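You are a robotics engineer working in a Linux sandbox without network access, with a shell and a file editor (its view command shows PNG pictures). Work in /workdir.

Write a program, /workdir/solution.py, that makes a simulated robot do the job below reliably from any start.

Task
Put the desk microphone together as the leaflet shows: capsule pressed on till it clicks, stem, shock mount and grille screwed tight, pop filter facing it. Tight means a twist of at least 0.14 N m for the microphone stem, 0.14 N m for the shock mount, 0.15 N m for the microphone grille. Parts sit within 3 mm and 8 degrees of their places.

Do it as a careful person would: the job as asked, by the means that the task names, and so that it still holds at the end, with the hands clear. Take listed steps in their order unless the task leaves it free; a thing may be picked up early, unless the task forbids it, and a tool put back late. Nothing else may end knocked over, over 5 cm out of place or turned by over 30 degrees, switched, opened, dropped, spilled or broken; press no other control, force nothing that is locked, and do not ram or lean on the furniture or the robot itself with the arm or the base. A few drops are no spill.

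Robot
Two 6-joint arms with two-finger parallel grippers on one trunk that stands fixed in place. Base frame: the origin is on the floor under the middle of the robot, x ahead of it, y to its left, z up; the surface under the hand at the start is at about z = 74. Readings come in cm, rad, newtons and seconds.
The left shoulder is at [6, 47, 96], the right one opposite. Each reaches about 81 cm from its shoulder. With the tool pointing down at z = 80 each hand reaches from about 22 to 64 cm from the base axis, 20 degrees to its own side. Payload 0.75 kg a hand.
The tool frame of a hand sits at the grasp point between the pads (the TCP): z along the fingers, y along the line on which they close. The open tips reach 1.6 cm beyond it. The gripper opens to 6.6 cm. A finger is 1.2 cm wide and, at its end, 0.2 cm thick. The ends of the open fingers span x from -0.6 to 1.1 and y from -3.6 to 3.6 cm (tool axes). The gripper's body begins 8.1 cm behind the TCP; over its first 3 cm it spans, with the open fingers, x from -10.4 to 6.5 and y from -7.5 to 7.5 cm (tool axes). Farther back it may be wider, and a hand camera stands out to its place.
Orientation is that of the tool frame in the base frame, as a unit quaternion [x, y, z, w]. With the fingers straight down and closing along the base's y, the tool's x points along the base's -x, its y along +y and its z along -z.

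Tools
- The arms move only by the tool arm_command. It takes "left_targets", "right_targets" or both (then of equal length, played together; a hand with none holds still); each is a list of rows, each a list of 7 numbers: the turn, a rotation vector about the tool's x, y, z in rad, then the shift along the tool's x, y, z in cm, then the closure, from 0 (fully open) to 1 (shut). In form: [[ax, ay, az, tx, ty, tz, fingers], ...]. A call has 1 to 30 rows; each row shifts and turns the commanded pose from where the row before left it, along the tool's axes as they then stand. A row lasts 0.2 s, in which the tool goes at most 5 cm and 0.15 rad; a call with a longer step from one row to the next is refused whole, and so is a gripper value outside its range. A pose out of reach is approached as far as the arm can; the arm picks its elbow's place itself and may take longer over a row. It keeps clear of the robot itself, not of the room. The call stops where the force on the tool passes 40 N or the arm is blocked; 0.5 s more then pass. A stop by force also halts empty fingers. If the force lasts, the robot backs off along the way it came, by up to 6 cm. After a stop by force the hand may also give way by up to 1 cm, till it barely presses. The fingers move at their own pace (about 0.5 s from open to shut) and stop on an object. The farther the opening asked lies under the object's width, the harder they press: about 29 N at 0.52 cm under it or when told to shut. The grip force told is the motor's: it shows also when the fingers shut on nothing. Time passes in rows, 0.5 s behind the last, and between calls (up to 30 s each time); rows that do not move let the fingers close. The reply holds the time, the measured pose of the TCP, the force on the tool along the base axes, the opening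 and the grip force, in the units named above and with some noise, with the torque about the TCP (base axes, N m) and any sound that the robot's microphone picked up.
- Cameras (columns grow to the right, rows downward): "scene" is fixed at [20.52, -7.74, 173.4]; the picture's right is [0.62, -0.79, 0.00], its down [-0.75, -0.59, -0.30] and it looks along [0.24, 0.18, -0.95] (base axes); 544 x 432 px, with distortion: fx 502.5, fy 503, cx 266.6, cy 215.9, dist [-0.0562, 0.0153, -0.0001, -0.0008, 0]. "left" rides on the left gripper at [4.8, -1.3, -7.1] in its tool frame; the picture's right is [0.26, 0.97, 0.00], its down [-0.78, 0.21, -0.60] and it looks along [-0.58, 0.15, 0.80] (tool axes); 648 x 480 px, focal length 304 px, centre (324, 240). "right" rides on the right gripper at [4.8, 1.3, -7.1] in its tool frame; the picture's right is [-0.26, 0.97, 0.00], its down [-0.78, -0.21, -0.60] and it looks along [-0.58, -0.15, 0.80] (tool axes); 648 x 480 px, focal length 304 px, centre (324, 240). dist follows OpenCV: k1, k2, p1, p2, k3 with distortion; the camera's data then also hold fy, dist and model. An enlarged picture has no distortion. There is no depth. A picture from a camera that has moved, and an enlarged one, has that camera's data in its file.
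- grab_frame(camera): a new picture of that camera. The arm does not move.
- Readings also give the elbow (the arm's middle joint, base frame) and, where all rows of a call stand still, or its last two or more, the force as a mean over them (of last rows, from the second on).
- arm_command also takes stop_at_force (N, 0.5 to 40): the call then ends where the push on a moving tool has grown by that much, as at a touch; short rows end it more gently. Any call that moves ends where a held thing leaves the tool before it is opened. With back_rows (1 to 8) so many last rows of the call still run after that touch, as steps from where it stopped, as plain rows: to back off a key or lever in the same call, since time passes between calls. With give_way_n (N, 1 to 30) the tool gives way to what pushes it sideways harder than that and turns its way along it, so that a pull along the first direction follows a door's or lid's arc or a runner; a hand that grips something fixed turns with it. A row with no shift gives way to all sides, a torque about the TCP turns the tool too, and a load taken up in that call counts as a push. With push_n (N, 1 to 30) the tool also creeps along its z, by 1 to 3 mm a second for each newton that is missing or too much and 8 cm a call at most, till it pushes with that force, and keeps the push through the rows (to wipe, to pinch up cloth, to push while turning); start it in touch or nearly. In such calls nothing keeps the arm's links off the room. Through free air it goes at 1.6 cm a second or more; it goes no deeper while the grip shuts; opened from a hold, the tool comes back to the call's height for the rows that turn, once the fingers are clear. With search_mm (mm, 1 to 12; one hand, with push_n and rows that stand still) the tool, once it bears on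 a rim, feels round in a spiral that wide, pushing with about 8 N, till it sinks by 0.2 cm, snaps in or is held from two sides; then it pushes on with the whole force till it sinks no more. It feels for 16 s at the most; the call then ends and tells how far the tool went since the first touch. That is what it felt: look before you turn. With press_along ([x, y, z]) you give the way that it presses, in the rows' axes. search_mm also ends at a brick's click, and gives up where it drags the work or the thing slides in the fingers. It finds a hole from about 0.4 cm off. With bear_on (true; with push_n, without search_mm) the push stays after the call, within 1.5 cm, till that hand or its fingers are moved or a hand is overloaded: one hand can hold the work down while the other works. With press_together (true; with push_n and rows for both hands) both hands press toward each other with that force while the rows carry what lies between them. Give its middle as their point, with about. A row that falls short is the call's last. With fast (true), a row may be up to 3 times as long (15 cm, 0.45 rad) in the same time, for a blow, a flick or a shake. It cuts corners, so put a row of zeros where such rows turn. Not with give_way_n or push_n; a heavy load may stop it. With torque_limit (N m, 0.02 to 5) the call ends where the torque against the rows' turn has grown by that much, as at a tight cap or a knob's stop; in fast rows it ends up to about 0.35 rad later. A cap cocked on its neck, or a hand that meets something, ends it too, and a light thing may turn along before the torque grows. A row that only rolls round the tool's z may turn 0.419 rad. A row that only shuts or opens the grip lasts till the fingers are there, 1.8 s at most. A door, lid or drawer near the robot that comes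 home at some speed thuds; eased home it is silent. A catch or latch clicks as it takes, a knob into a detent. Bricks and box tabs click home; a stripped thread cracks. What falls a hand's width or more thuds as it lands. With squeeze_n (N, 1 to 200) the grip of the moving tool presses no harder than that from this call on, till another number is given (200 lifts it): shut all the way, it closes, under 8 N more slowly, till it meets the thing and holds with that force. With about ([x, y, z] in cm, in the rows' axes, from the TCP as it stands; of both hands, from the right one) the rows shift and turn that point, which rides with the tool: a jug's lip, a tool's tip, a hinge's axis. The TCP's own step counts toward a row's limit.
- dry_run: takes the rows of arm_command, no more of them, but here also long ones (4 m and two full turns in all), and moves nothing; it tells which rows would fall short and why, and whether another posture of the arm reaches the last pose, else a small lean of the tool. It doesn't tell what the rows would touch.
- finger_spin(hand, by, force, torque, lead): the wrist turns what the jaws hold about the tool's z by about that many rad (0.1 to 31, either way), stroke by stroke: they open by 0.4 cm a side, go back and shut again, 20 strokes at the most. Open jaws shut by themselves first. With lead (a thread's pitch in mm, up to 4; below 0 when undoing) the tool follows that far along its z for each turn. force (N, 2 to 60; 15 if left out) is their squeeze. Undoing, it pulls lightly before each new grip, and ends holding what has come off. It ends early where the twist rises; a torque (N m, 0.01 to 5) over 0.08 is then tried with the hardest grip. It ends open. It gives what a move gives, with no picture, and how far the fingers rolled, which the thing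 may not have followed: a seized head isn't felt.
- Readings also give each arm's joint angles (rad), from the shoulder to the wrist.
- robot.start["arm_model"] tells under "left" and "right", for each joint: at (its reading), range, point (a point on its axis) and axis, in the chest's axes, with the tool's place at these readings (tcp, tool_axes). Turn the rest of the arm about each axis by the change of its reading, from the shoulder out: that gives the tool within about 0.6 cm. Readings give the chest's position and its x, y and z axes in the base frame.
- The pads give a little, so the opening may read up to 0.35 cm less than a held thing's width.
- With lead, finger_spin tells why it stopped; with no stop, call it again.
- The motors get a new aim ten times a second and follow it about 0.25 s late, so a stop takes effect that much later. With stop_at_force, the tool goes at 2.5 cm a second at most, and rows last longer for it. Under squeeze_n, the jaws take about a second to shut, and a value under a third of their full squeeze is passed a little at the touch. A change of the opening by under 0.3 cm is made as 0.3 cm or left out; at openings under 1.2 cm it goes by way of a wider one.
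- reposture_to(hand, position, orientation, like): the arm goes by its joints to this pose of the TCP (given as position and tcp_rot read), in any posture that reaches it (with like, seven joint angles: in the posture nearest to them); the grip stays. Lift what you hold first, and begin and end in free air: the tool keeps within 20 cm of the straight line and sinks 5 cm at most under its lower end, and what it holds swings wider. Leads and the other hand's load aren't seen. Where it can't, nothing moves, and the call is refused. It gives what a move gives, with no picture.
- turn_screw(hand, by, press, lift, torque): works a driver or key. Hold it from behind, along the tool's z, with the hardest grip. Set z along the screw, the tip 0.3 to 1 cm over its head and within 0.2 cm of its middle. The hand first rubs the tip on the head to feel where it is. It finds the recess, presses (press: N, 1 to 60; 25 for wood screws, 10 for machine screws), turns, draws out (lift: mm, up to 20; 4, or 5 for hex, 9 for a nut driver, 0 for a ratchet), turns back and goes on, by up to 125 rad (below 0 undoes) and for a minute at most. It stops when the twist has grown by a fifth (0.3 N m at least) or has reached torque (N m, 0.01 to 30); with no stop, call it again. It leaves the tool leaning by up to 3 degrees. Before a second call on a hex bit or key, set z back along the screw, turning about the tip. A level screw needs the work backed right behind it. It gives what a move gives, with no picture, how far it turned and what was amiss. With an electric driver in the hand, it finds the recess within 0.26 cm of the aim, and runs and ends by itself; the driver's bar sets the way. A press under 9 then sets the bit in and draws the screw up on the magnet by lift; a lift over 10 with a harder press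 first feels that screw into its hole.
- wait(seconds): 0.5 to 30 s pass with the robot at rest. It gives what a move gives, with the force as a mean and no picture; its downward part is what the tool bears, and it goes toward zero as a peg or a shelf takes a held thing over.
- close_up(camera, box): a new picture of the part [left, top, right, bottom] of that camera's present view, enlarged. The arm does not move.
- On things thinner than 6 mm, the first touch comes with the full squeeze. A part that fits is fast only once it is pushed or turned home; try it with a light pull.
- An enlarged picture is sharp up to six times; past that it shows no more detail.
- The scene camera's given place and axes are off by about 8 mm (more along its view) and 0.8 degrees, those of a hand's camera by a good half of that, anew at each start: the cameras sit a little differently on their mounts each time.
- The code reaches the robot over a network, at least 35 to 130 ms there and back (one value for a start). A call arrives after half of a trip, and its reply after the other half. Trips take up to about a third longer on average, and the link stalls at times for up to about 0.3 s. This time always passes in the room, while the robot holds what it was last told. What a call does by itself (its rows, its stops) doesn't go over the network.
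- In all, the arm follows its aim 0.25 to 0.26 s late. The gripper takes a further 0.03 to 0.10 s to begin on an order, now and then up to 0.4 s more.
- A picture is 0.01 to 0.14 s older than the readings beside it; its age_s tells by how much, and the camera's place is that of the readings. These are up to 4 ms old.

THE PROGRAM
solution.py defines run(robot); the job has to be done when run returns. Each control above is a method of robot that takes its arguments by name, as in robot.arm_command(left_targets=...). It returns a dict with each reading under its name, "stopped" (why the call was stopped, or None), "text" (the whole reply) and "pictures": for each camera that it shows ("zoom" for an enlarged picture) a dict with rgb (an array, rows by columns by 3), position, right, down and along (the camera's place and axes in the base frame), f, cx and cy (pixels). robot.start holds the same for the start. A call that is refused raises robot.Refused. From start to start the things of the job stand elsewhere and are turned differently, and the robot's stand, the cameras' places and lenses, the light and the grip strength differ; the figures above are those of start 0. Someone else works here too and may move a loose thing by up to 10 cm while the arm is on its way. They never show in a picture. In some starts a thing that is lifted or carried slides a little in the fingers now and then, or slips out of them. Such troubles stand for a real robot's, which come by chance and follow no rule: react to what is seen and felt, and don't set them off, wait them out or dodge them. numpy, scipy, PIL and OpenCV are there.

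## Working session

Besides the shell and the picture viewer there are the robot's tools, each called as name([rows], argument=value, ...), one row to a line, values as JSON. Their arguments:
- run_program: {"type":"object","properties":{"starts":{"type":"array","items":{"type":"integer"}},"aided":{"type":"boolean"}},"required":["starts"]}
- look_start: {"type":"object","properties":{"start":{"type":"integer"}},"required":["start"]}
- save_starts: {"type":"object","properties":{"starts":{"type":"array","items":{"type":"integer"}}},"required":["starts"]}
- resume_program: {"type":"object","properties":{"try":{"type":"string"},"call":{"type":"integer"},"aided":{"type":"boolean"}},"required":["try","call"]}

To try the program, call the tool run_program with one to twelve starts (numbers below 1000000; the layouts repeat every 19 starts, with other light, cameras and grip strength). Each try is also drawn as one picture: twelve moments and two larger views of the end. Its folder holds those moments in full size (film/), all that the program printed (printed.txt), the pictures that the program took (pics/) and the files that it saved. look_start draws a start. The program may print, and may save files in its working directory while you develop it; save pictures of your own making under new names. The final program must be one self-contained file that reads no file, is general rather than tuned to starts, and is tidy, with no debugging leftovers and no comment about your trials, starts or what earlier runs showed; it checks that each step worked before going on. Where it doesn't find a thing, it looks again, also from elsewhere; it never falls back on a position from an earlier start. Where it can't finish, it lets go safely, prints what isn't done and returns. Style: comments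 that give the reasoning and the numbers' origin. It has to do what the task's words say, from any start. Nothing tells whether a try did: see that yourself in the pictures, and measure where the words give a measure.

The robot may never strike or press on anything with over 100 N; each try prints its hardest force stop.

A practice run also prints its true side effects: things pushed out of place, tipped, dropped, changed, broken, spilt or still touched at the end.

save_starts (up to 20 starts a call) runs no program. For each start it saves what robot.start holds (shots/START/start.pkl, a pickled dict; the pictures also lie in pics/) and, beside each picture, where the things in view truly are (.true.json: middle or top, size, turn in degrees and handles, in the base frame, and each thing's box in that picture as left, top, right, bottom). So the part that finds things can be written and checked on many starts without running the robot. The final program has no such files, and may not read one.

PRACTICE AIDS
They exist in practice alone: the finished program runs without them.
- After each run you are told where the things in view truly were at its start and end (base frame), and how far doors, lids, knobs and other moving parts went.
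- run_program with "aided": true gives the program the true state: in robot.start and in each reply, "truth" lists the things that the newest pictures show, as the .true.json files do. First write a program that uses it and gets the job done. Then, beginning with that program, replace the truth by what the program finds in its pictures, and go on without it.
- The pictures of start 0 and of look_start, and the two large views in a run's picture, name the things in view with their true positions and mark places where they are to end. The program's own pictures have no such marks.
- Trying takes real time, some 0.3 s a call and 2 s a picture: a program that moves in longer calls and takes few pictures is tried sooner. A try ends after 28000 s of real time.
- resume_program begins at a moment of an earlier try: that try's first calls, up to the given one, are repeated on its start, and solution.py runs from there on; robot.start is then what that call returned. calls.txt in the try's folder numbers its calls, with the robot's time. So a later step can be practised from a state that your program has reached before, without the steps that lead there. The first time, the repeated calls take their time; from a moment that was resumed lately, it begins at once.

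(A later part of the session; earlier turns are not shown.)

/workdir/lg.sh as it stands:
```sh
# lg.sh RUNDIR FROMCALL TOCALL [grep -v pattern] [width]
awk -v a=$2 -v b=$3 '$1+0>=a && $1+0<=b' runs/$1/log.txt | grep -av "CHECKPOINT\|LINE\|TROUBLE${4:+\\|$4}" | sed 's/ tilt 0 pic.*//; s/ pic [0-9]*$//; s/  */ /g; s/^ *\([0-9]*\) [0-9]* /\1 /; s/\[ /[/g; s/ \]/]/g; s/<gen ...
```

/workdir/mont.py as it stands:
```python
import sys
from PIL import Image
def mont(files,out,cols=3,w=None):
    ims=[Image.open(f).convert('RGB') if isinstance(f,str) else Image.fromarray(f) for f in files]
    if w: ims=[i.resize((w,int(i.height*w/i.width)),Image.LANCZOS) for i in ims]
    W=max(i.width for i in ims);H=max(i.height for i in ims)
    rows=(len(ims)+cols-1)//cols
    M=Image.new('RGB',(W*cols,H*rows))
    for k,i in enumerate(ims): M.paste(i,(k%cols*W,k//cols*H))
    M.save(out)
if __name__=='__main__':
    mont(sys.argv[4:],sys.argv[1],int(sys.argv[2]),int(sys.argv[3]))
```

```bash
cd /workdir; for d in runs/075*; do echo == $d; grep -a "trouble\|RESULT\|Error\|END\|stance\|STOP\|STRAI" $d/log.txt | grep -av "not on its seat\|dropped" | cut -c1-150 | head -14; done
```

```text
== runs/075_start55
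 710  1046 RESULT DROP grille from [ 53.48 -34.72  79.3 ] to ([40.4, -36.5, 76.1], -82.0, 90)
 760  1146    stance grille 90 [ 0.48  0.1  -0.22] ([40.4, -36.5, 76.1], -82.0, 90)
 996  1462    STOP stopped in row 1 (right hand): the held thing left the tool; the commanded pose is now the measured one
1057  1536 RESULT DROP post from [ 59.24 -12.52  80.54] to ([64.5, -13.0, 77.4], -95.0, 77)
1110  1644    stance post 93 [ 2.7   0.59 -2.15] ([64.5, -13.0, 77.4], -95.0, 77)
1153  1706 !! trouble: the post is not where it was expected
1194  1766    stance post 77 [ 2.31  0.82 -2.36] ([64.5, -13.0, 77.4], -95.0, 77)
1197  1781 !! trouble: no hand can get at the post
1237  1840    stance post 74 [ 2.1   0.55 -2.1 ] ([64.5, -13.0, 77.4], -95.0, 77)
1240  1858 !! trouble: no hand can get at the post
1280  1917    stance post 71 [ 1.75  0.53 -1.55] ([64.5, -13.0, 77.4], -95.0, 77)
1283  1934 !! trouble: no hand can get at the post
1323  1993    stance post 75 [ 1.31  0.32 -1.1 ] ([64.5, -13.0, 77.4], -95.0, 77)
1326  2008 !! trouble: no hand can get at the post
== runs/075_start56
 729  1084 RESULT DROP grille from [33.9   8.06 79.41] to ([32.3, 0.2, 76.2], 147.0, 180)
 779  1189    stance grille REFUTED ([32.3, 0.2, 76.2], 147.0, 180)
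 785  1204    stance grille REFUTED ([32.3, 0.2, 76.2], 147.0, 180)
 811  1268    stance grille 178 [ 0.6   0.09 -0.17] ([32.3, 0.2, 76.2], 147.0, 180)
 881  1370 !! trouble: the grille is not where it was expected
 922  1437    stance grille REFUTED ([29.2, 5.7, 76.2], -27.0, 180)
 938  1494    stance grille REFUTED ([29.2, 5.7, 76.2], -27.0, 180)
 944  1512    stance grille 99 [ 12.97 -12.76   0.77] ([29.2, 5.7, 76.2], -27.0, 180)
 945  1512 !! trouble: no hand can get at the grille
 984  1582    stance grille REFUTED ([29.2, 5.7, 76.2], -27.0, 180)
1000  1635    stance grille REFUTED ([29.2, 5.7, 76.2], -27.0, 180)
1006  1648    stance grille REFUTED ([29.2, 5.7, 76.2], -27.0, 180)
1031  1708    stance grille 88 [ 14.18 -15.04   1.06] ([29.2, 5.7, 76.2], -27.0, 180)
1032  1708 !! trouble: no hand can get at the grille
== runs/075_start57
 100   211    STOP stopped in row 1 (right hand): the held thing left the tool; the commanded pose is now the measured one
 123   232 !! trouble: the foam has slid in the fingers
 141   262 !! trouble: the foam is not where it was expected
 183   327    stance foam REFUTED ([33.6, -3.2, 76.8], -11.0, 0)
 190   355    stance foam 0 [ 0.82  0.44 -0.04] ([33.6, -3.2, 76.8], -11.0, 0)
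 210   395    STOP stopped in row 1 (right hand): the held thing left the tool; the commanded pose is now the measured one
 810  1184 RESULT DROP capsule from [48.7  22.96 79.5 ] to ([48.2, 22.2, 74.9], 168.0, 0)
 862  1291    stance capsule 2 [ 0.7  0.6 -0.3] ([48.2, 22.2, 74.9], 168.0, 0)
1169  1705    STOP stopped in row 1 (right hand): the held thing left the tool; the commanded pose is now the measured one
1227  1773 RESULT DROP post from [ 47.76 -11.03  81.89] to ([46.8, -11.8, 79.8], -58.0, 0)
1278  1882    stance post 0 [ 0.93  0.64 -0.13] ([46.8, -11.8, 79.8], -58.0, 0)
1380  2027 END ['base', 'stem', 'mount', 'body', 'capsule', 'grille', 'foam', 'post', 'filter'] cpu 306 real 1599 mem 579
== runs/075_start58
  94   226 !! trouble: the foam is not where it was expected
 134   285    stance foam REFUTED ([31.8, -13.4, 76.8], -97.0, 0)
 142   313    stance foam 0 [ 0.08 -0.19 -0.16] ([31.8, -13.4, 76.8], -97.0, 0)
 798  1178 RESULT DROP grille from [42.28 11.32 82.2 ] to ([34.7, 9.6, 76.2], -14.0, 180)
 849  1281    stance grille 179 [-0.25  0.03 -0.07] ([34.7, 9.6, 76.2], -14.0, 180)
1001  1466 !! trouble: the grille doesn't find its seat
1060  1558    stance grille 3 [-0.16 -0.01 -0.22] ([38.3, 9.7, 76.2], 119.0, 0)
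1177  1708 !! trouble: the grille doesn't find its seat
1237  1798    stance grille 2 [-0.21 -0.   -0.21] ([38.3, 10.3, 76.2], 107.0, 0)
1351  1946 !! trouble: the grille doesn't find its seat
1408  2033    stance grille 3 [-0.21  0.1  -0.16] ([38.3, 10.2, 76.2], 105.0, 0)
1529  2184 !! trouble: the grille doesn't find its seat
1587  2274    stance grille 2 [-0.19  0.09 -0.13] ([39.3, 11.4, 76.2], 86.0, 0)
1772  2471 !! trouble: the grille doesn't find its seat
== runs/075_start59
  97   225    STOP stopped in row 1 (right hand): the held thing left the tool; the commanded pose is now the measured one
 670   999 RESULT DROP body from [ 50.11 -34.81  81.82] to ([50.4, -34.7, 78.6], 23.0, 0)
 718  1094    stance body 2 [-0.02 -0.04 -0.13] ([50.4, -34.7, 78.6], 23.0, 0)
1089  1574    STOP stopped in row 1 (right hand): the held thing left the tool; the commanded pose is now the measured one
1150  1644 RESULT DROP post from [ 57.79 -13.53  81.92] to ([64.9, -7.7, 74.9], -18.0, 91)
1201  1748    stance post 90 [-0.08  0.05 -0.17] ([64.9, -7.7, 74.9], -18.0, 91)
1202  1748 !! trouble: no hand can get at the post
1240  1815    stance post 91 [-0.09  0.04 -0.16] ([64.9, -7.7, 74.9], -18.0, 91)
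1243  1833 !! trouble: no hand can get at the post
1281  1892    stance post 91 [-0.06  0.03 -0.22] ([64.9, -7.7, 74.9], -18.0, 91)
1284  1909 !! trouble: no hand can get at the post
1322  1968    stance post 90 [-0.07  0.03 -0.19] ([64.9, -7.7, 74.9], -18.0, 91)
1325  1984 !! trouble: no hand can get at the post
1363  2042    stance post 91 [-0.04  0.06 -0.3 ] ([64.9, -7.7, 74.9], -18.0, 91)
== runs/075_start60
  87   221 !! trouble: the foam is not where it was expected
 123   283    stance foam REFUTED ([28.5, -24.2, 76.8], -101.0, 0)
 131   310    stance foam 1 [-0.19  0.07  0.05] ([28.5, -24.2, 76.8], -101.0, 0)
 294   547 RESULT DROP stem from [ 52.96 -35.12  78.91] to ([53.3, -35.0, 76.3], -92.0, 0)
 340   648    stance stem 1 [-0.09 -0.02 -0.39] ([53.3, -35.0, 76.3], -92.0, 0)
1022  1531    STOP stopped in row 1 (right hand): the held thing left the tool; the commanded pose is now the measured one
1148  1673 RESULT DROP filter from [ 58.76 -23.93  82.45] to ([52.6, -25.5, 75.3], -74.0, 101)
1202  1790    stance filter 102 [-0.16 -0.03 -0.22] ([52.6, -25.5, 75.3], -74.0, 101)
1313  1940 END ['base', 'stem', 'mount', 'body', 'capsule', 'grille', 'foam', 'post', 'filter'] cpu 317 real 1565 mem 501
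```

```bash
cd /workdir && grep -a "site\|GRIP\|PUT\|INSERT\|DROP\|trouble\|HEARD\|NOTE" runs/075_start58/log.txt | grep -av "not on its seat" | head -32 | cut -c1-130;  sh lg.sh 075_start58 880 1001 "measL\|inspL" 150 | head -50
```

```text
  87   193 site [ 37. -12.  74.]
  87   193 GRIP foam r lean0 c0.0 at[ 41.5 -15.4  74. ] q[ 0.7  0.7  1.5 -0.   0.9  0. ]
  94   226 !! trouble: the foam is not where it was expected
 143   313 site [ 37. -12.  74.]
 143   313 GRIP foam r lean-0 c0.0 at[ 31.9 -13.6  74. ] q[ 0.9  0.6  1.8 -0.   0.8  0. ]
 164   356 PUT r lean0 c0.0 at[ 41. -29.  74.] q[ 0.5  0.5  1.9  0.   0.7 -0. ]
 180   376 GRIP stem l lean0 c2.4 at[48.2 15.4 75.6] q[-0.6  0.8  1.3  0.   1.  -2.1]
 201   418 PUT l lean0 c1.9 at[35.6 24.2 75.6] q[-0.7  0.5  2.  -0.   0.7  1.1]
 219   442 GRIP stem l lean50 c7.1 at[35.4 24.3 75.6] q[-1.   0.9  1.5  0.6  1.5 -2.6]
 239   464 PUT l lean-50 c6.6 at[32. 10. 74.] q[-1.2  1.1  0.9  0.5  1.8  0.6]
 256   487 GRIP base r lean10 c0.1 at[43.3 -2.9 74. ] q[ 0.9  0.9  1.2 -0.   0.9  0.2]
 282   524 GRIP stem r lean20 c0.5 at[32.1 10.  74.2] q[ 1.1  1.   1.   0.   0.8 -0.1]
 301   543 INSERT stem r lean20 c0.7 at[ 37.  -11.5  76.2] q[ 0.8  0.5  1.8  0.4  0.5 -0.9]
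 453   741 GRIP mount l lean40 c2.7 at[67.7 21.  74.1] q[-0.5  1.1  0.9  0.7  0.7 -1.1]
 475   771 INSERT mount l lean40 c1.0 at[ 37.  -11.5  79.9] q[-1.   0.9  1.1 -0.5  0.6  0.8]
 625   986 GRIP body r lean40 c2.8 at[62.6 -7.5 74. ] q[ 0.7  1.1  0.8 -0.5  0.7  0.9]
 644  1004 INSERT body r lean40 c1.8 at[ 37.  -11.5  81.6] q[ 1.1  0.6  1.4 -0.7  1.4  2.1]
 695  1057 GRIP capsule r lean30 c2.9 at[54.6 -4.4 74. ] q[ 0.7  1.   1.1  0.2  0.6 -0.3]
 715  1078 INSERT capsule r lean30 c2.0 at[ 37.  -11.5  90. ] q[ 0.9  0.2  1.9 -0.3  0.6  0.5]
 766  1135    HEARD snap
 772  1140 GRIP grille l lean40 c2.0 at[41.6 11.8 74. ] q[-0.5  1.   1.1 -0.6  1.4  2.2]
 798  1178 RESULT DROP grille from [42.28 11.32 82.2 ] to ([34.7, 9.6, 76.2], -14.0, 180)
 798  1178 !! trouble: dropped
 850  1281 GRIP grille l lean-39 c3.3 at[34.5  9.6 78.5] q[-1.2  1.   1.2  0.6  1.4  0.8]
 869  1312 PUT l lean50 c3.1 at[33.4  5.4 76.2] q[-1.2  1.   1.1  0.8  1.5 -2.3]
 887  1337 GRIP grille l lean-30 c2.4 at[33.3  5.5 76.2] q[-0.7  0.8  1.5 -0.6  1.  -1.2]
 908  1357 INSERT grille l lean60 c3.4 at[ 37.  -11.5  89.5] q[-0.9  0.8  1.1 -1.1  0.9  1.6]
1001  1466 !! trouble: the grille doesn't find its seat
1001  1466 PUT l lean60 c5.9 at[38. 10. 74.] q[-1.2  1.1  1.   0.9  1.6 -2.3]
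1061  1558 GRIP grille r lean27 c1.0 at[38.2  9.6 74.1] q[ 1.1  1.   1.   0.   0.7 -0.1]
1083  1598 INSERT grille r lean30 c1.0 at[ 37.  -11.5  89.3] q[ 0.9  0.2  1.9 -0.3  0.6  0.5]
1177  1708 !! trouble: the grille doesn't find its seat
880 let go left grille [33.46 5.37 75.97] F [-2.5, 1.3, 5.5]
886 find grille q0.95 l32 d [0.3 -0.3 1.3] [-0.08 0.09 -0.21] err [-0.24 0. -0.12] tilt 90
887 GRIP grille l lean-30 c2.4 at[33.3 5.5 76.2] q[-0.7 0.8 1.5 -0.6 1. -1.2]
890 find grille q0.89 l17 d [0. -0. 0.6] [-0.01 -0.05 -0.06] err [-0.26 -0.03 0.03] tilt 90
895 find grille q0.90 l17 d [0.1 -0.1 -0.] [-0.04 -0.01 -0.01] err [-0.3 -0.05 0.02] tilt 90
903 gap 4.0
908 meas grille q0.91 l14 d [0.4 -0.4 0.] [0.08 0.14 0.05] err [-0.29 -0.09 0.03] tilt 90
908 INSERT grille l lean60 c3.4 at[37. -11.5 89.5] q[-0.9 0.8 1.1 -1.1 0.9 1.6]
910 outlook -2.5 3.9
916 meas grille q0.93 l14 d [-0.2 0.1 0.] [0. -0.02 -0.02] err [-0.09 0.05 -0.22] tilt 1
916 sight built q0.82 l36 d [0.2 -0. 0.4] [-0.05 0.05 -0.1] err [-0.03 0.01 -0.1]
916 insp body q0.88 l30 d [0.3 -0. -0.] [-0. 0.03 -0.] err [-0.01 -0.04 -0.05]
916 outlook -2.5 3.9
918 meas grille q0.88 l14 d [-0.3 0.1 0.] [-0. -0.01 0.] err [-0. 0.05 -0.15] tilt 1
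918 sight built q0.79 l46 d [0.1 -0.1 -0.5] [0.02 -0.02 -0.08] err [-0.01 -0.01 -0.08]
918 insp body q0.80 l39 d [0.1 -0.2 0.] [0.02 -0. -0.01] err [-0.01 -0.05 -0.04]
926 tap [0.49 -0.12] at [0.3 -0.26 0.89] F [-4.0, 5.8, 3.4]
930 tap [-0.49 0.12] at [-0.37 0.11 0.78] F [-0.5, 2.5, 4.5]
930 outlook -5.0 5.8
937 meas grille q0.87 l14 d [0.4 -0.1 0.] [0.01 0.07 0.04] err [-0.09 -0.06 -0.12] tilt 3
937 sight built q0.75 l62 d [0.2 -0. -0.] [-0.06 -0. -0.11] err [-0.07 -0.02 -0.11]
937 insp body q0.86 l43 d [0.1 0. 0.] [-0.01 0.02 0.01] err [0.03 -0.06 -0.05]
937 outlook -2.5 3.9
941 meas grille q0.95 l13 d [0.4 -0.1 0.] [0.02 0.05 0.] err [-0.07 0.07 -0.13] tilt 3
941 sight built q0.81 l44 d [0.1 -0.1 -0.2] [0. 0.05 -0.1] err [-0.07 0.02 -0.1]
941 insp body q0.84 l38 d [0.2 -0.1 -0.] [0.01 0.02 -0.] err [0.03 -0.01 -0.05]
949 tap [0.48 -0.12] at [0.31 -0.29 0.96] F [-3.7, 5.3, 4.2]
953 tap [-0.48 0.12] at [-0.23 0.17 0.83] F [-0.4, 3.5, 6.5]
953 outlook -5.0 5.8
960 meas grille q0.91 l13 d [0.4 -0.1 0.] [-0.01 -0.01 0.] err [0.01 -0.03 -0.16] tilt 3
960 sight built q0.78 l58 d [0.1 0. -0.2] [0.01 -0.06 -0.08] err [-0.06 0.05 -0.08]
960 insp body q0.85 l41 d [0.2 -0. 0.] [-0. 0.03 0.01] err [0.05 -0.07 -0.03]
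960 outlook -2.5 3.9
964 meas grille q0.96 l14 d [0.4 -0.1 -0.] [0.01 0.04 0.] err [-0.09 0. -0.15] tilt 3
964 sight built q0.83 l46 d [0.1 -0.1 0.3] [-0. 0.04 -0.1] err [-0.07 0.09 -0.1]
964 insp body q0.83 l37 d [0.2 -0.2 0.] [0.01 0.02 -0.] err [0.02 -0.05 -0.06]
972 tap [0.48 -0.12] at [0.27 -0.29 0.99] F [-2.2, 3.7, 7.0]
976 tap [-0.48 0.12] at [-0.23 0.23 0.85] F [-0.6, 5.2, 7.9]
976 outlook -5.0 5.8
983 meas grille q0.89 l13 d [0.5 -0.1 0.] [-0. -0. 0.] err [-0.06 -0.07 -0.2] tilt 3
983 sight built q0.80 l59 d [0.1 -0. 0.3] [-0.03 -0.04 -0.1] err [-0.1 0.04 -0.1]
983 insp body q0.88 l41 d [0.2 -0. 0.] [-0. 0.01 0.] err [0. -0.1 -0.05]
983 outlook -2.5 3.9
987 meas grille q0.94 l14 d [0.4 -0.1 -0.] [0.01 0.04 -0.] err [-0.1 0.07 -0.17] tilt 3
987 sight built q0.83 l43 d [0.1 -0.1 -0.] [0.06 0.03 -0.09] err [-0.05 0.07 -0.09]
987 insp body q0.84 l37 d [0.2 -0.1 -0.] [0.01 0.01 -0.01] err [0.05 -0.08 -0.06]
995 tap [0.49 -0.12] at [0.31 -0.33 0.99] F [-4.8, 6.7, 4.8]
999 tap [-0.49 0.12] at [-0.12 0.09 0.86] F [0.3, 3.3, 6.2]
1001 !! trouble: the grille doesn't find its seat
1001 PUT l lean60 c5.9 at[38. 10. 74.] q[-1.2 1.1 1. 0.9 1.6 -2.3]
```

View /workdir/runs/075_start58/film.png

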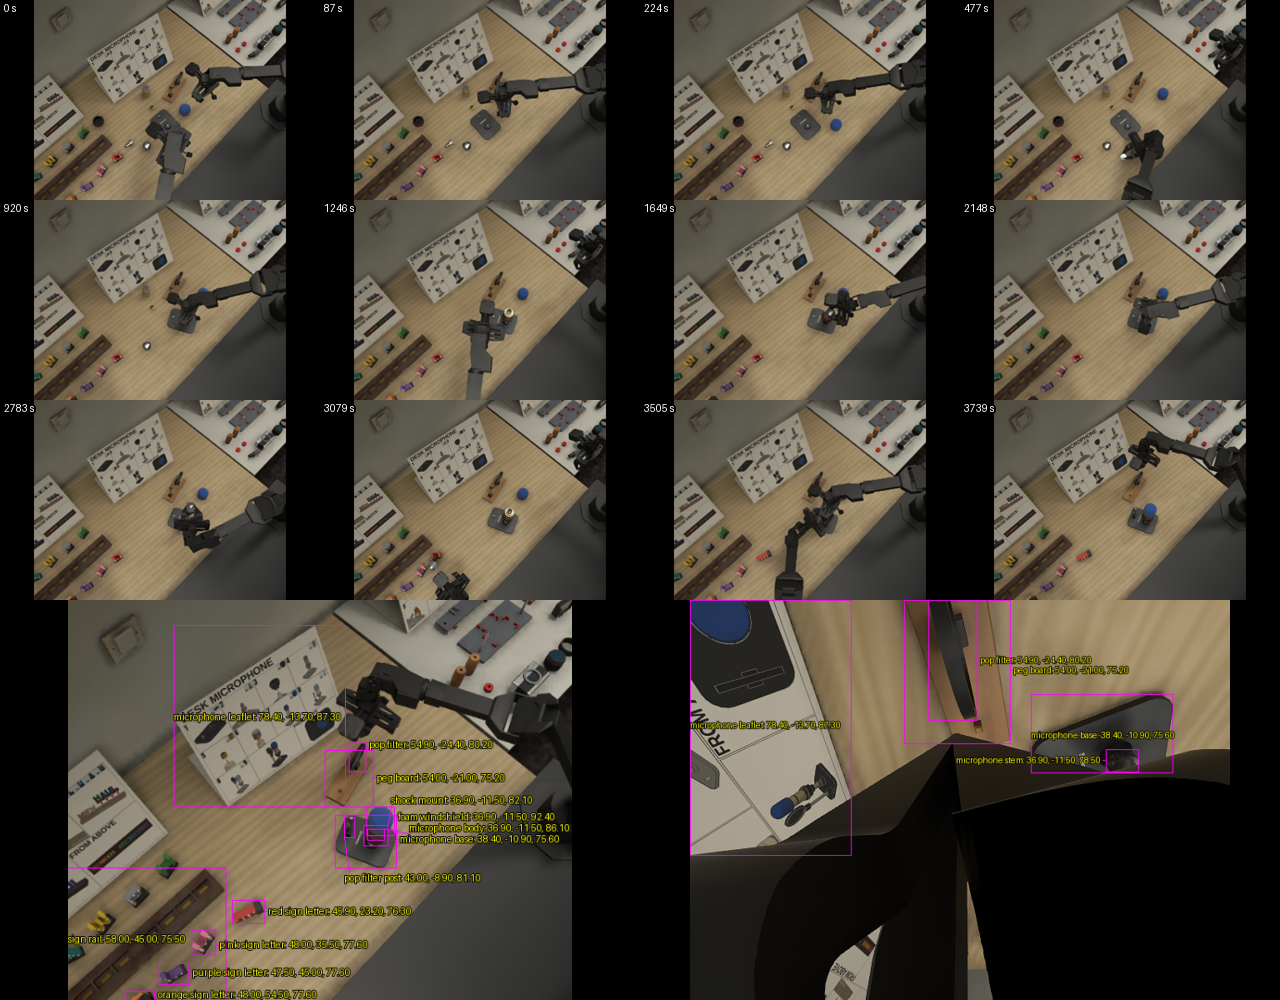

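```bash
cd /workdir && sh lg.sh 075_start58 1083 1177 "measL\|inspL\|outlook\|sight" 130 | head -24; grep -a "GRIP\|PUT\|INSERT\|DROP\|trouble\|HEARD\|NOTE\|stance" runs/075_start58/log.txt | awk '$1>1177' | grep -av "not on its seat" | head -32 | cut -c1-130
```

```text
1083 meas grille q0.71 l17 d [0.2 -0.1 0.] [0.07 0.16 -0.01] err [-0.18 -0.08 -0.09]
1083 INSERT grille r lean30 c1.0 at[37. -11.5 89.3] q[0.9 0.2 1.9 -0.3 0.6 0.5]
1091 meas grille q0.73 l17 d [0.1 -0.1 0.] [0.08 0.09 -0.02] err [-0.09 -0.16 -0.17] tilt 2
1091 insp body q0.89 l49 d [0.3 0.2 -0.] [-0.03 0. -0.] err [0.01 -0.09 -0.04]
1095 meas grille q0.81 l17 d [0.1 -0.1 0.] [0.08 0.09 -0.] err [-0.08 -0.13 -0.18] tilt 2
1095 insp body q0.88 l34 d [0.8 0.4 0.] [-0.02 0.04 -0.01] err [-0.06 -0.07 0.02] tilt 1
1103 tap [-0.32 0.38] at [-0.28 0.6 0.57] F [-4.5, 2.2, 8.0]
1107 tap [0.32 -0.38] at [0.37 -0.34 0.74] F [-1.7, 3.0, 7.5]
1114 meas grille q0.92 l16 d [-0. 0.1 0.] [-0.13 -0.12 0.06] err [-0.16 -0.17 -0.18] tilt 4
1114 insp body q0.89 l36 d [0.2 0.2 -0.] [-0.06 0.02 0.01] err [-0.02 -0.12 -0.06]
1117 meas grille q0.93 l16 d [-0. 0.1 0.] [-0.01 -0. 0.01] err [-0.18 -0.16 -0.08] tilt 4
1117 insp body q0.87 l49 d [0.4 0.1 -0.] [-0.04 0.04 0.03] err [-0.01 -0.09 -0.02]
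1127 tap [-0.3 0.4] at [-0.37 0.68 0.68] F [-4.1, 2.7, 6.8]
1131 tap [0.3 -0.4] at [0.33 -0.24 0.9] F [-2.3, 3.1, 6.0]
1138 meas grille q0.90 l16 d [-0. 0.1 -0.] [-0. 0. -0.01] err [-0.18 -0.25 -0.14] tilt 4
1138 insp body q0.90 l39 d [0.4 0.1 0.] [-0.05 0.03 0.01] err [0.02 -0.13 -0.05]
1140 meas grille q0.91 l16 d [-0.1 0.1 0.] [-0.01 -0.01 0.01] err [-0.16 -0.2 -0.09] tilt 4
1140 insp body q0.88 l44 d [0.4 0.2 0.] [-0.06 0.05 0.03] err [0.01 -0.12 -0.02]
1149 tap [-0.3 0.4] at [-0.36 0.72 0.69] F [-4.6, 3.5, 8.5]
1153 tap [0.3 -0.4] at [0.26 -0.2 0.88] F [-2.8, 3.1, 7.0]
1160 meas grille q0.89 l15 d [-0. 0.1 0.] [0. 0. -0.01] err [-0.21 -0.17 -0.12] tilt 4
1160 insp body q0.90 l39 d [0.4 0.2 0.] [-0.02 0.04 -0.03] err [0. -0.07 -0.06]
1162 meas grille q0.91 l16 d [-0. 0.1 0.] [-0.01 -0.01 0.01] err [-0.17 -0.23 -0.06] tilt 4
1162 insp body q0.90 l46 d [0.3 0.3 0.] [-0.07 0.04 0.02] err [-0.01 -0.05 -0.04]
1237  1798    stance grille 2 [-0.21 -0.   -0.21] ([38.3, 10.3, 76.2], 107.0, 0)
1238  1798 GRIP grille r lean28 c1.0 at[38.1 10.2 74.1] q[ 1.1  1.   0.9 -0.   0.7  0. ]
1259  1835 INSERT grille r lean30 c4.0 at[ 37.  -11.5  89.3] q[ 0.9  0.2  1.9 -0.3  0.6  0.5]
1351  1946 !! trouble: the grille doesn't find its seat
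1351  1946 PUT r lean30 c2.1 at[38. 10. 74.] q[ 1.1  1.   1.  -0.   0.6  0. ]
1408  2033    stance grille 3 [-0.21  0.1  -0.16] ([38.3, 10.2, 76.2], 105.0, 0)
1409  2033 GRIP grille r lean-28 c3.1 at[38.1 10.2 74.1] q[ 1.1  1.   1.  -0.2  0.7 -2.8]
1430  2071 INSERT grille r lean-30 c2.2 at[ 37.  -11.5  89.3] q[ 1.   0.7  1.1 -0.4  1.6 -0.9]
1529  2184 !! trouble: the grille doesn't find its seat
1529  2184 PUT r lean-30 c4.1 at[38. 10. 74.] q[ 1.1  1.   1.  -0.3  0.7 -2.5]
1587  2274    stance grille 2 [-0.19  0.09 -0.13] ([39.3, 11.4, 76.2], 86.0, 0)
1588  2274 GRIP grille r lean50 c2.9 at[39.1 11.6 74.1] q[ 1.2  1.1  1.  -1.1  0.7  1.6]
1610  2313 INSERT grille r lean50 c2.8 at[ 36.9 -11.5  89.6] q[ 1.1  0.7  1.2 -0.7  1.7  2.1]
1772  2471 !! trouble: the grille doesn't find its seat
1772  2471 PUT r lean-37 c7.6 at[43.2  6.5 76.2] q[ 1.2  1.1  1.  -0.9  0.8 -1.1]
1791  2496 !! trouble: the grille is not where it was expected
1833  2568    stance grille REFUTED ([37.1, 8.5, 76.2], -73.0, 180)
1851  2636    stance grille 180 [-0.19  0.05 -0.05] ([37.1, 8.5, 76.2], -73.0, 180)
1852  2636 GRIP grille l lean-40 c3.3 at[36.9  8.6 78.5] q[-1.1  1.   1.1  0.6  1.4  0.9]
1871  2668 PUT l lean50 c3.1 at[42.6 11.6 76.2] q[-0.5  1.   1.2 -0.9  1.4  2.2]
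1888  2690 GRIP grille r lean40 c2.2 at[42.1 11.9 76.2] q[ 1.1  1.   1.1 -0.5  0.4  0.7]
1911  2722 INSERT grille r lean-50 c3.7 at[ 37.  -11.5  89.5] q[ 1.2  0.7  1.3 -0.8  1.6 -1. ]
2011  2836 !! trouble: the grille doesn't find its seat
2095  2942 !! trouble: the grille sits askew
2096  2942 GRIP grille r lean2 c0.7 at[ 36.7 -11.9  90.5] q[ 0.8  0.4  1.4  0.1  1.4 -0.5]
2112  2970 !! trouble: the fingers don't get to the grille
2117  2974    HEARD thud
2163  3072    stance grille 90 [-0.48  0.27 -0.09] ([46.5, 29.4, 76.1], 11.0, 90)
2164  3072 GRIP grille l lean48 c5.8 at[45.6 31.8 76.2] q[-0.7  1.   1.2  0.6  1.6 -2.7]
2171  3088 !! trouble: the grille is not where it was expected
2212  3154    stance grille 90 [-0.45  0.31 -0.13] ([46.1, 29.3, 76.1], 11.0, 90)
2213  3154 GRIP grille l lean-39 c4.9 at[45.2 31.8 76.2] q[-0.7  0.9  1.3  0.5  1.4  0.4]
```

```bash
cd /workdir && F=runs/075_start58/fits; ls $F | awk -F_ '$1>=760 && $1<=870' | grep jpg | tr '\n' ' '; python3 mont.py tmp/o.png 4 300 $F/0771_insp_capsule.jpg $F/0918_insp_body.jpg $F/1091_insp_body.jpg $F/1095_insp_body.jpg $F/1095_meas_grille.jpg $F/1117_insp_body.jpg $F/0886_find_grille.jpg $F/0853_find_grille.jpg; sh lg.sh 075_start58 715 772 "measL\|inspL\|outlook\|sight" 130;  sh lg.sh 075_start58 2213 2400 "measL\|inspL\|outlook\|sight\|insp\|meas" 130 | head -24
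```

```text
0772_inspL_capsule.jpg 0772_insp_capsule.jpg 0772_sight_built.jpg 0777_find_grille.jpg 0781_find_grille.jpg 0793_measLS_grille.jpg 0793_measL_grille.jpg 0793_meas_grille.jpg 0834_inspL_grille.jpg 0834_insp_grille.jpg 0834_sight_built.jpg 0838_inspL_grille.jpg 0838_insp_grille.jpg 0838_sight_built.jpg 0842_inspL_grille.jpg 0842_insp_grille.jpg 0842_sight_built.jpg 0853_find_grille.jpg 0857_find_grille.jpg 0869_measLS_grille.jpg 0869_measL_grille.jpg 0869_meas_grille.jpg 715 meas capsule q0.88 l13 d [-0.2 0.2 0.] [-0.09 -0.15 0.07] err [-0.12 -0.04 -0.19]
715 INSERT capsule r lean30 c2.0 at[37. -11.5 90.] q[0.9 0.2 1.9 -0.3 0.6 0.5]
720 meas capsule q0.85 l13 d [-0.2 0.3 -0.] [-0.01 -0.01 0.] err [-0.12 -0.24 -0.19]
720 insp body q0.89 l39 d [0.2 0.3 0.] [-0.04 -0.01 -0.] err [-0.02 -0.09 -0.04]
722 meas capsule q0.80 l13 d [-0.2 0.2 -0.] [-0.01 -0.01 0.01] err [-0.16 -0.19 -0.14]
722 insp body q0.92 l42 d [0.2 0.3 0.] [-0.04 -0.01 -0.] err [-0.02 -0.08 -0.06]
731 tap [-0.29 0.41] at [-0.27 0.49 -0.03] F [-0.9, -1.0, 6.0]
735 tap [0. 0.] at [-0.03 -0.01 -0.37] F [-0.1, 0.2, 0.8]
739 lowered -0.22 of 0.7 F [-3.5, -2.6, 9.0]
739 let go right capsule [37.04 -11.2 90.02] F [-3.5, -2.6, 9.0]
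745 insp capsule q0.73 l18 d [-0.1 0.2 -0.] [-0.04 -0. -0.05] err [-0.04 -0.13 -0.17]
749 insp capsule q0.78 l18 d [0. -0. 0.] [0.01 0.01 -0.08] err [-0.04 -0.19 -0.02]
762 lowered 0.01 of 0.8 F [0.2, 1.2, 10.8]
766 HEARD snap
772 insp capsule q0.81 l19 d [0.1 0.1 -0.] [-0.02 -0.02 -0.15] err [-0.07 -0.22 0.07]
772 GRIP grille l lean40 c2.0 at[41.6 11.8 74.] q[-0.5 1. 1.1 -0.6 1.4 2.2]
2213 poses base[38. -11.]:[0.08 -0.02 0.05] board[54. -21.]:None post[53. -16.]:[0.06 0.15 0.03] filter[55. -24.]:[0.24 0.23 -0.01
2213 GRIP grille l lean-39 c4.9 at[45.2 31.8 76.2] q[-0.7 0.9 1.3 0.5 1.4 0.4]
2216 find grille q0.82 l19 d [-0.1 0. -0.4] [0.01 0.08 0.07] err [-0.45 0.39 0.15] tilt 90
2220 find grille q0.78 l16 d [-0.1 -0. 0.1] [0.04 -0.05 -0.04] err [-0.41 0.34 0.11] tilt 90
2230 gap 4.0
2235 PUT l lean-39 c4.9 at[45.1 31.7 76.] q[-0.7 0.9 1.3 0.5 1.4 0.4]
2243 let go left grille [45.18 31.61 76.26] F [-0.4, 0.4, 1.0]
2249 find grille q0.29 l17 d [-0. -0. -2.] [-0.27 0.12 -0.01] err [0.71 -3.04 -0.21]
2249 !! trouble: the grille is not where it was expected
2249 let go left None None F [-0.1, 0.4, -2.8]
2283 examine grille [45.46 29.52 75.99]
2290 stance grille REFUTED ([44.4, 32.7, 76.2], 100.0, 0)
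2293 !! trouble: the grille is not on its seat
2297 there grille False
2301 there grille False
2301 examine grille [44.05 32.71 76.35]
2308 stance grille 1 [-0.42 0.21 -0.12] ([44.4, 32.7, 76.2], 100.0, 0)
2309 poses base[38. -11.]:[0.07 -0. 0.07] board[54. -21.]:None post[53. -16.]:[0.06 0.15 0.03] filter[55. -24.]:[0.24 0.23 -0.01] 
2309 GRIP grille l lean-29 c2.4 at[43.9 32.9 74.] q[-0.6 0.5 2. 0.9 0.7 1.1]
2312 find grille q0.81 l14 d [0. -0. 0.] [0.04 0.01 0.14] err [-0.38 0.23 0.18]
2316 find grille q0.87 l13 d [-0. -0. 0.] [0.01 0.03 0.05] err [-0.37 0.25 0.23]
2324 gap 4.1
2329 INSERT grille l lean-30 c4.2 at[37. -11.5 89.5] q[-1. 0.8 0.8 -0.2 1. -2.8]
2352 tap [-0.48 -0.14] at [-0.46 -0.19 0.03] F [0.0, 2.1, 5.9]Traceback (most recent call last):
  File "/workdir/mont.py", line 12, in <module>
    mont(sys.argv[4:],sys.argv[1],int(sys.argv[2]),int(sys.argv[3]))
    ~~~~^^^^^^^^^^^^^^^^^^^^^^^^^^^^^^^^^^^^^^^^^^^^^^^^^^^^^^^^^^^^
  File "/workdir/mont.py", line 4, in mont
    ims=[Image.open(f).convert('RGB') if isinstance(f,str) else Image.fromarray(f) for f in files]
         ~~~~~~~~~~^^^
    fp = builtins.open(filename, "rb")
FileNotFoundError: [Errno 2] No such file or directory: 'runs/075_start58/fits/0771_insp_capsule.jpg'
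```

View /workdir/tmp/o.png

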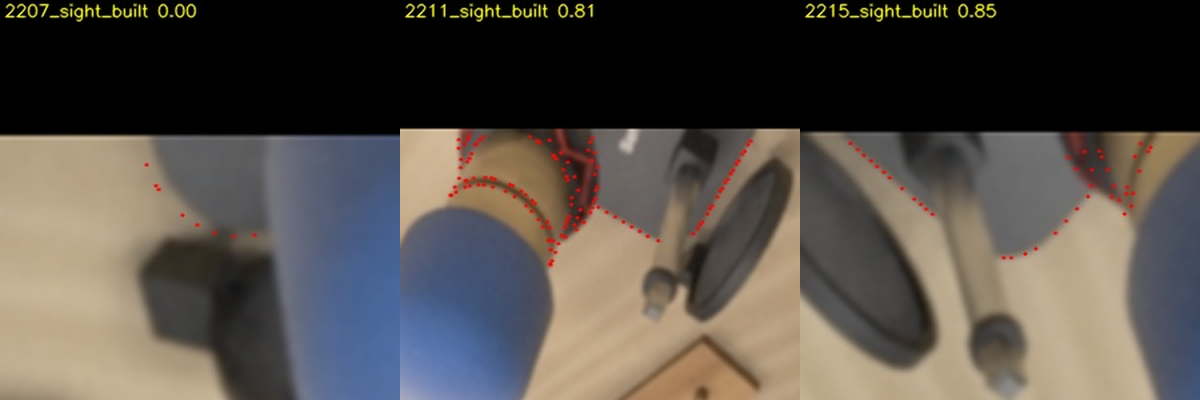

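```bash
cd /workdir && F=runs/075_start58/fits; python3 mont.py tmp/o.png 4 300 $F/0772_insp_capsule.jpg $F/0918_insp_body.jpg $F/1091_insp_body.jpg $F/1095_meas_grille.jpg $F/1117_insp_body.jpg $F/0886_find_grille.jpg $F/0853_find_grille.jpg $F/2324*_meas_grille.jpg 2>/dev/null || python3 mont.py tmp/o.png 4 300 $F/0772_insp_capsule.jpg $F/0918_insp_body.jpg $F/1091_insp_body.jpg $F/1095_meas_grille.jpg $F/1117_insp_body.jpg $F/0886_find_grille.jpg $F/0853_find_grille.jpg $F/2329_meas_grille.jpg; grep -a " tap " runs/075_start58/log.txt | awk '$1>1177 && $1<2400' | sed 's/  */ /g' | cut -c1-90 | awk 'NR%2==0' | head -40
```

```text
1283 1869 tap [ 0.3 -0.4] at [ 0.19 -0.16 0.95] F [-3.4, 3.7, 8.5]
1305 1895 tap [ 0.3 -0.4] at [ 0.27 -0.25 0.99] F [-3.7, 3.8, 7.9]
1327 1920 tap [ 0.3 -0.4] at [ 0.31 -0.07 0.94] F [-4.1, 3.0, 8.1]
1349 1945 tap [ 0.29 -0.4 ] at [ 0.31 -0.28 0.93] F [-4.9, 1.9, 8.8]
1455 2105 tap [0.45 0.22] at [0.5 0.22 0.95] F [1.3, -4.4, 8.0]
1479 2131 tap [0.45 0.22] at [0.5 0.19 0.93] F [1.4, -4.9, 6.3]
1503 2157 tap [0.45 0.22] at [0.59 0.12 0.91] F [1.1, -2.5, 11.6]
1527 2183 tap [0.45 0.22] at [0.55 0.14 0.93] F [1.1, -2.8, 10.3]
1690 2395 tap [0.4 0.3] at [ 0.43 0.32 -1.3 ] F [-0.4, 0.5, 1.8]
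1768 2468 tap [0.39 0.31] at [ 0.43 0.36 -1.26] F [0.4, 0.1, 0.9]
1932 2753 tap [0.36 0.35] at [0.39 0.44 0.94] F [5.3, -1.7, 7.7]
1957 2780 tap [0.36 0.34] at [ 0.68 0.37 -1.39] F [2.9, -3.4, 6.9]
2007 2833 tap [-0.36 -0.35] at [-0.35 -0.36 -1.24] F [0.0, -0.5, 0.4]
2356 3388 tap [0. 0.] at [ 0.09 0.06 -0.29] F [1.4, -2.8, 2.9]
```

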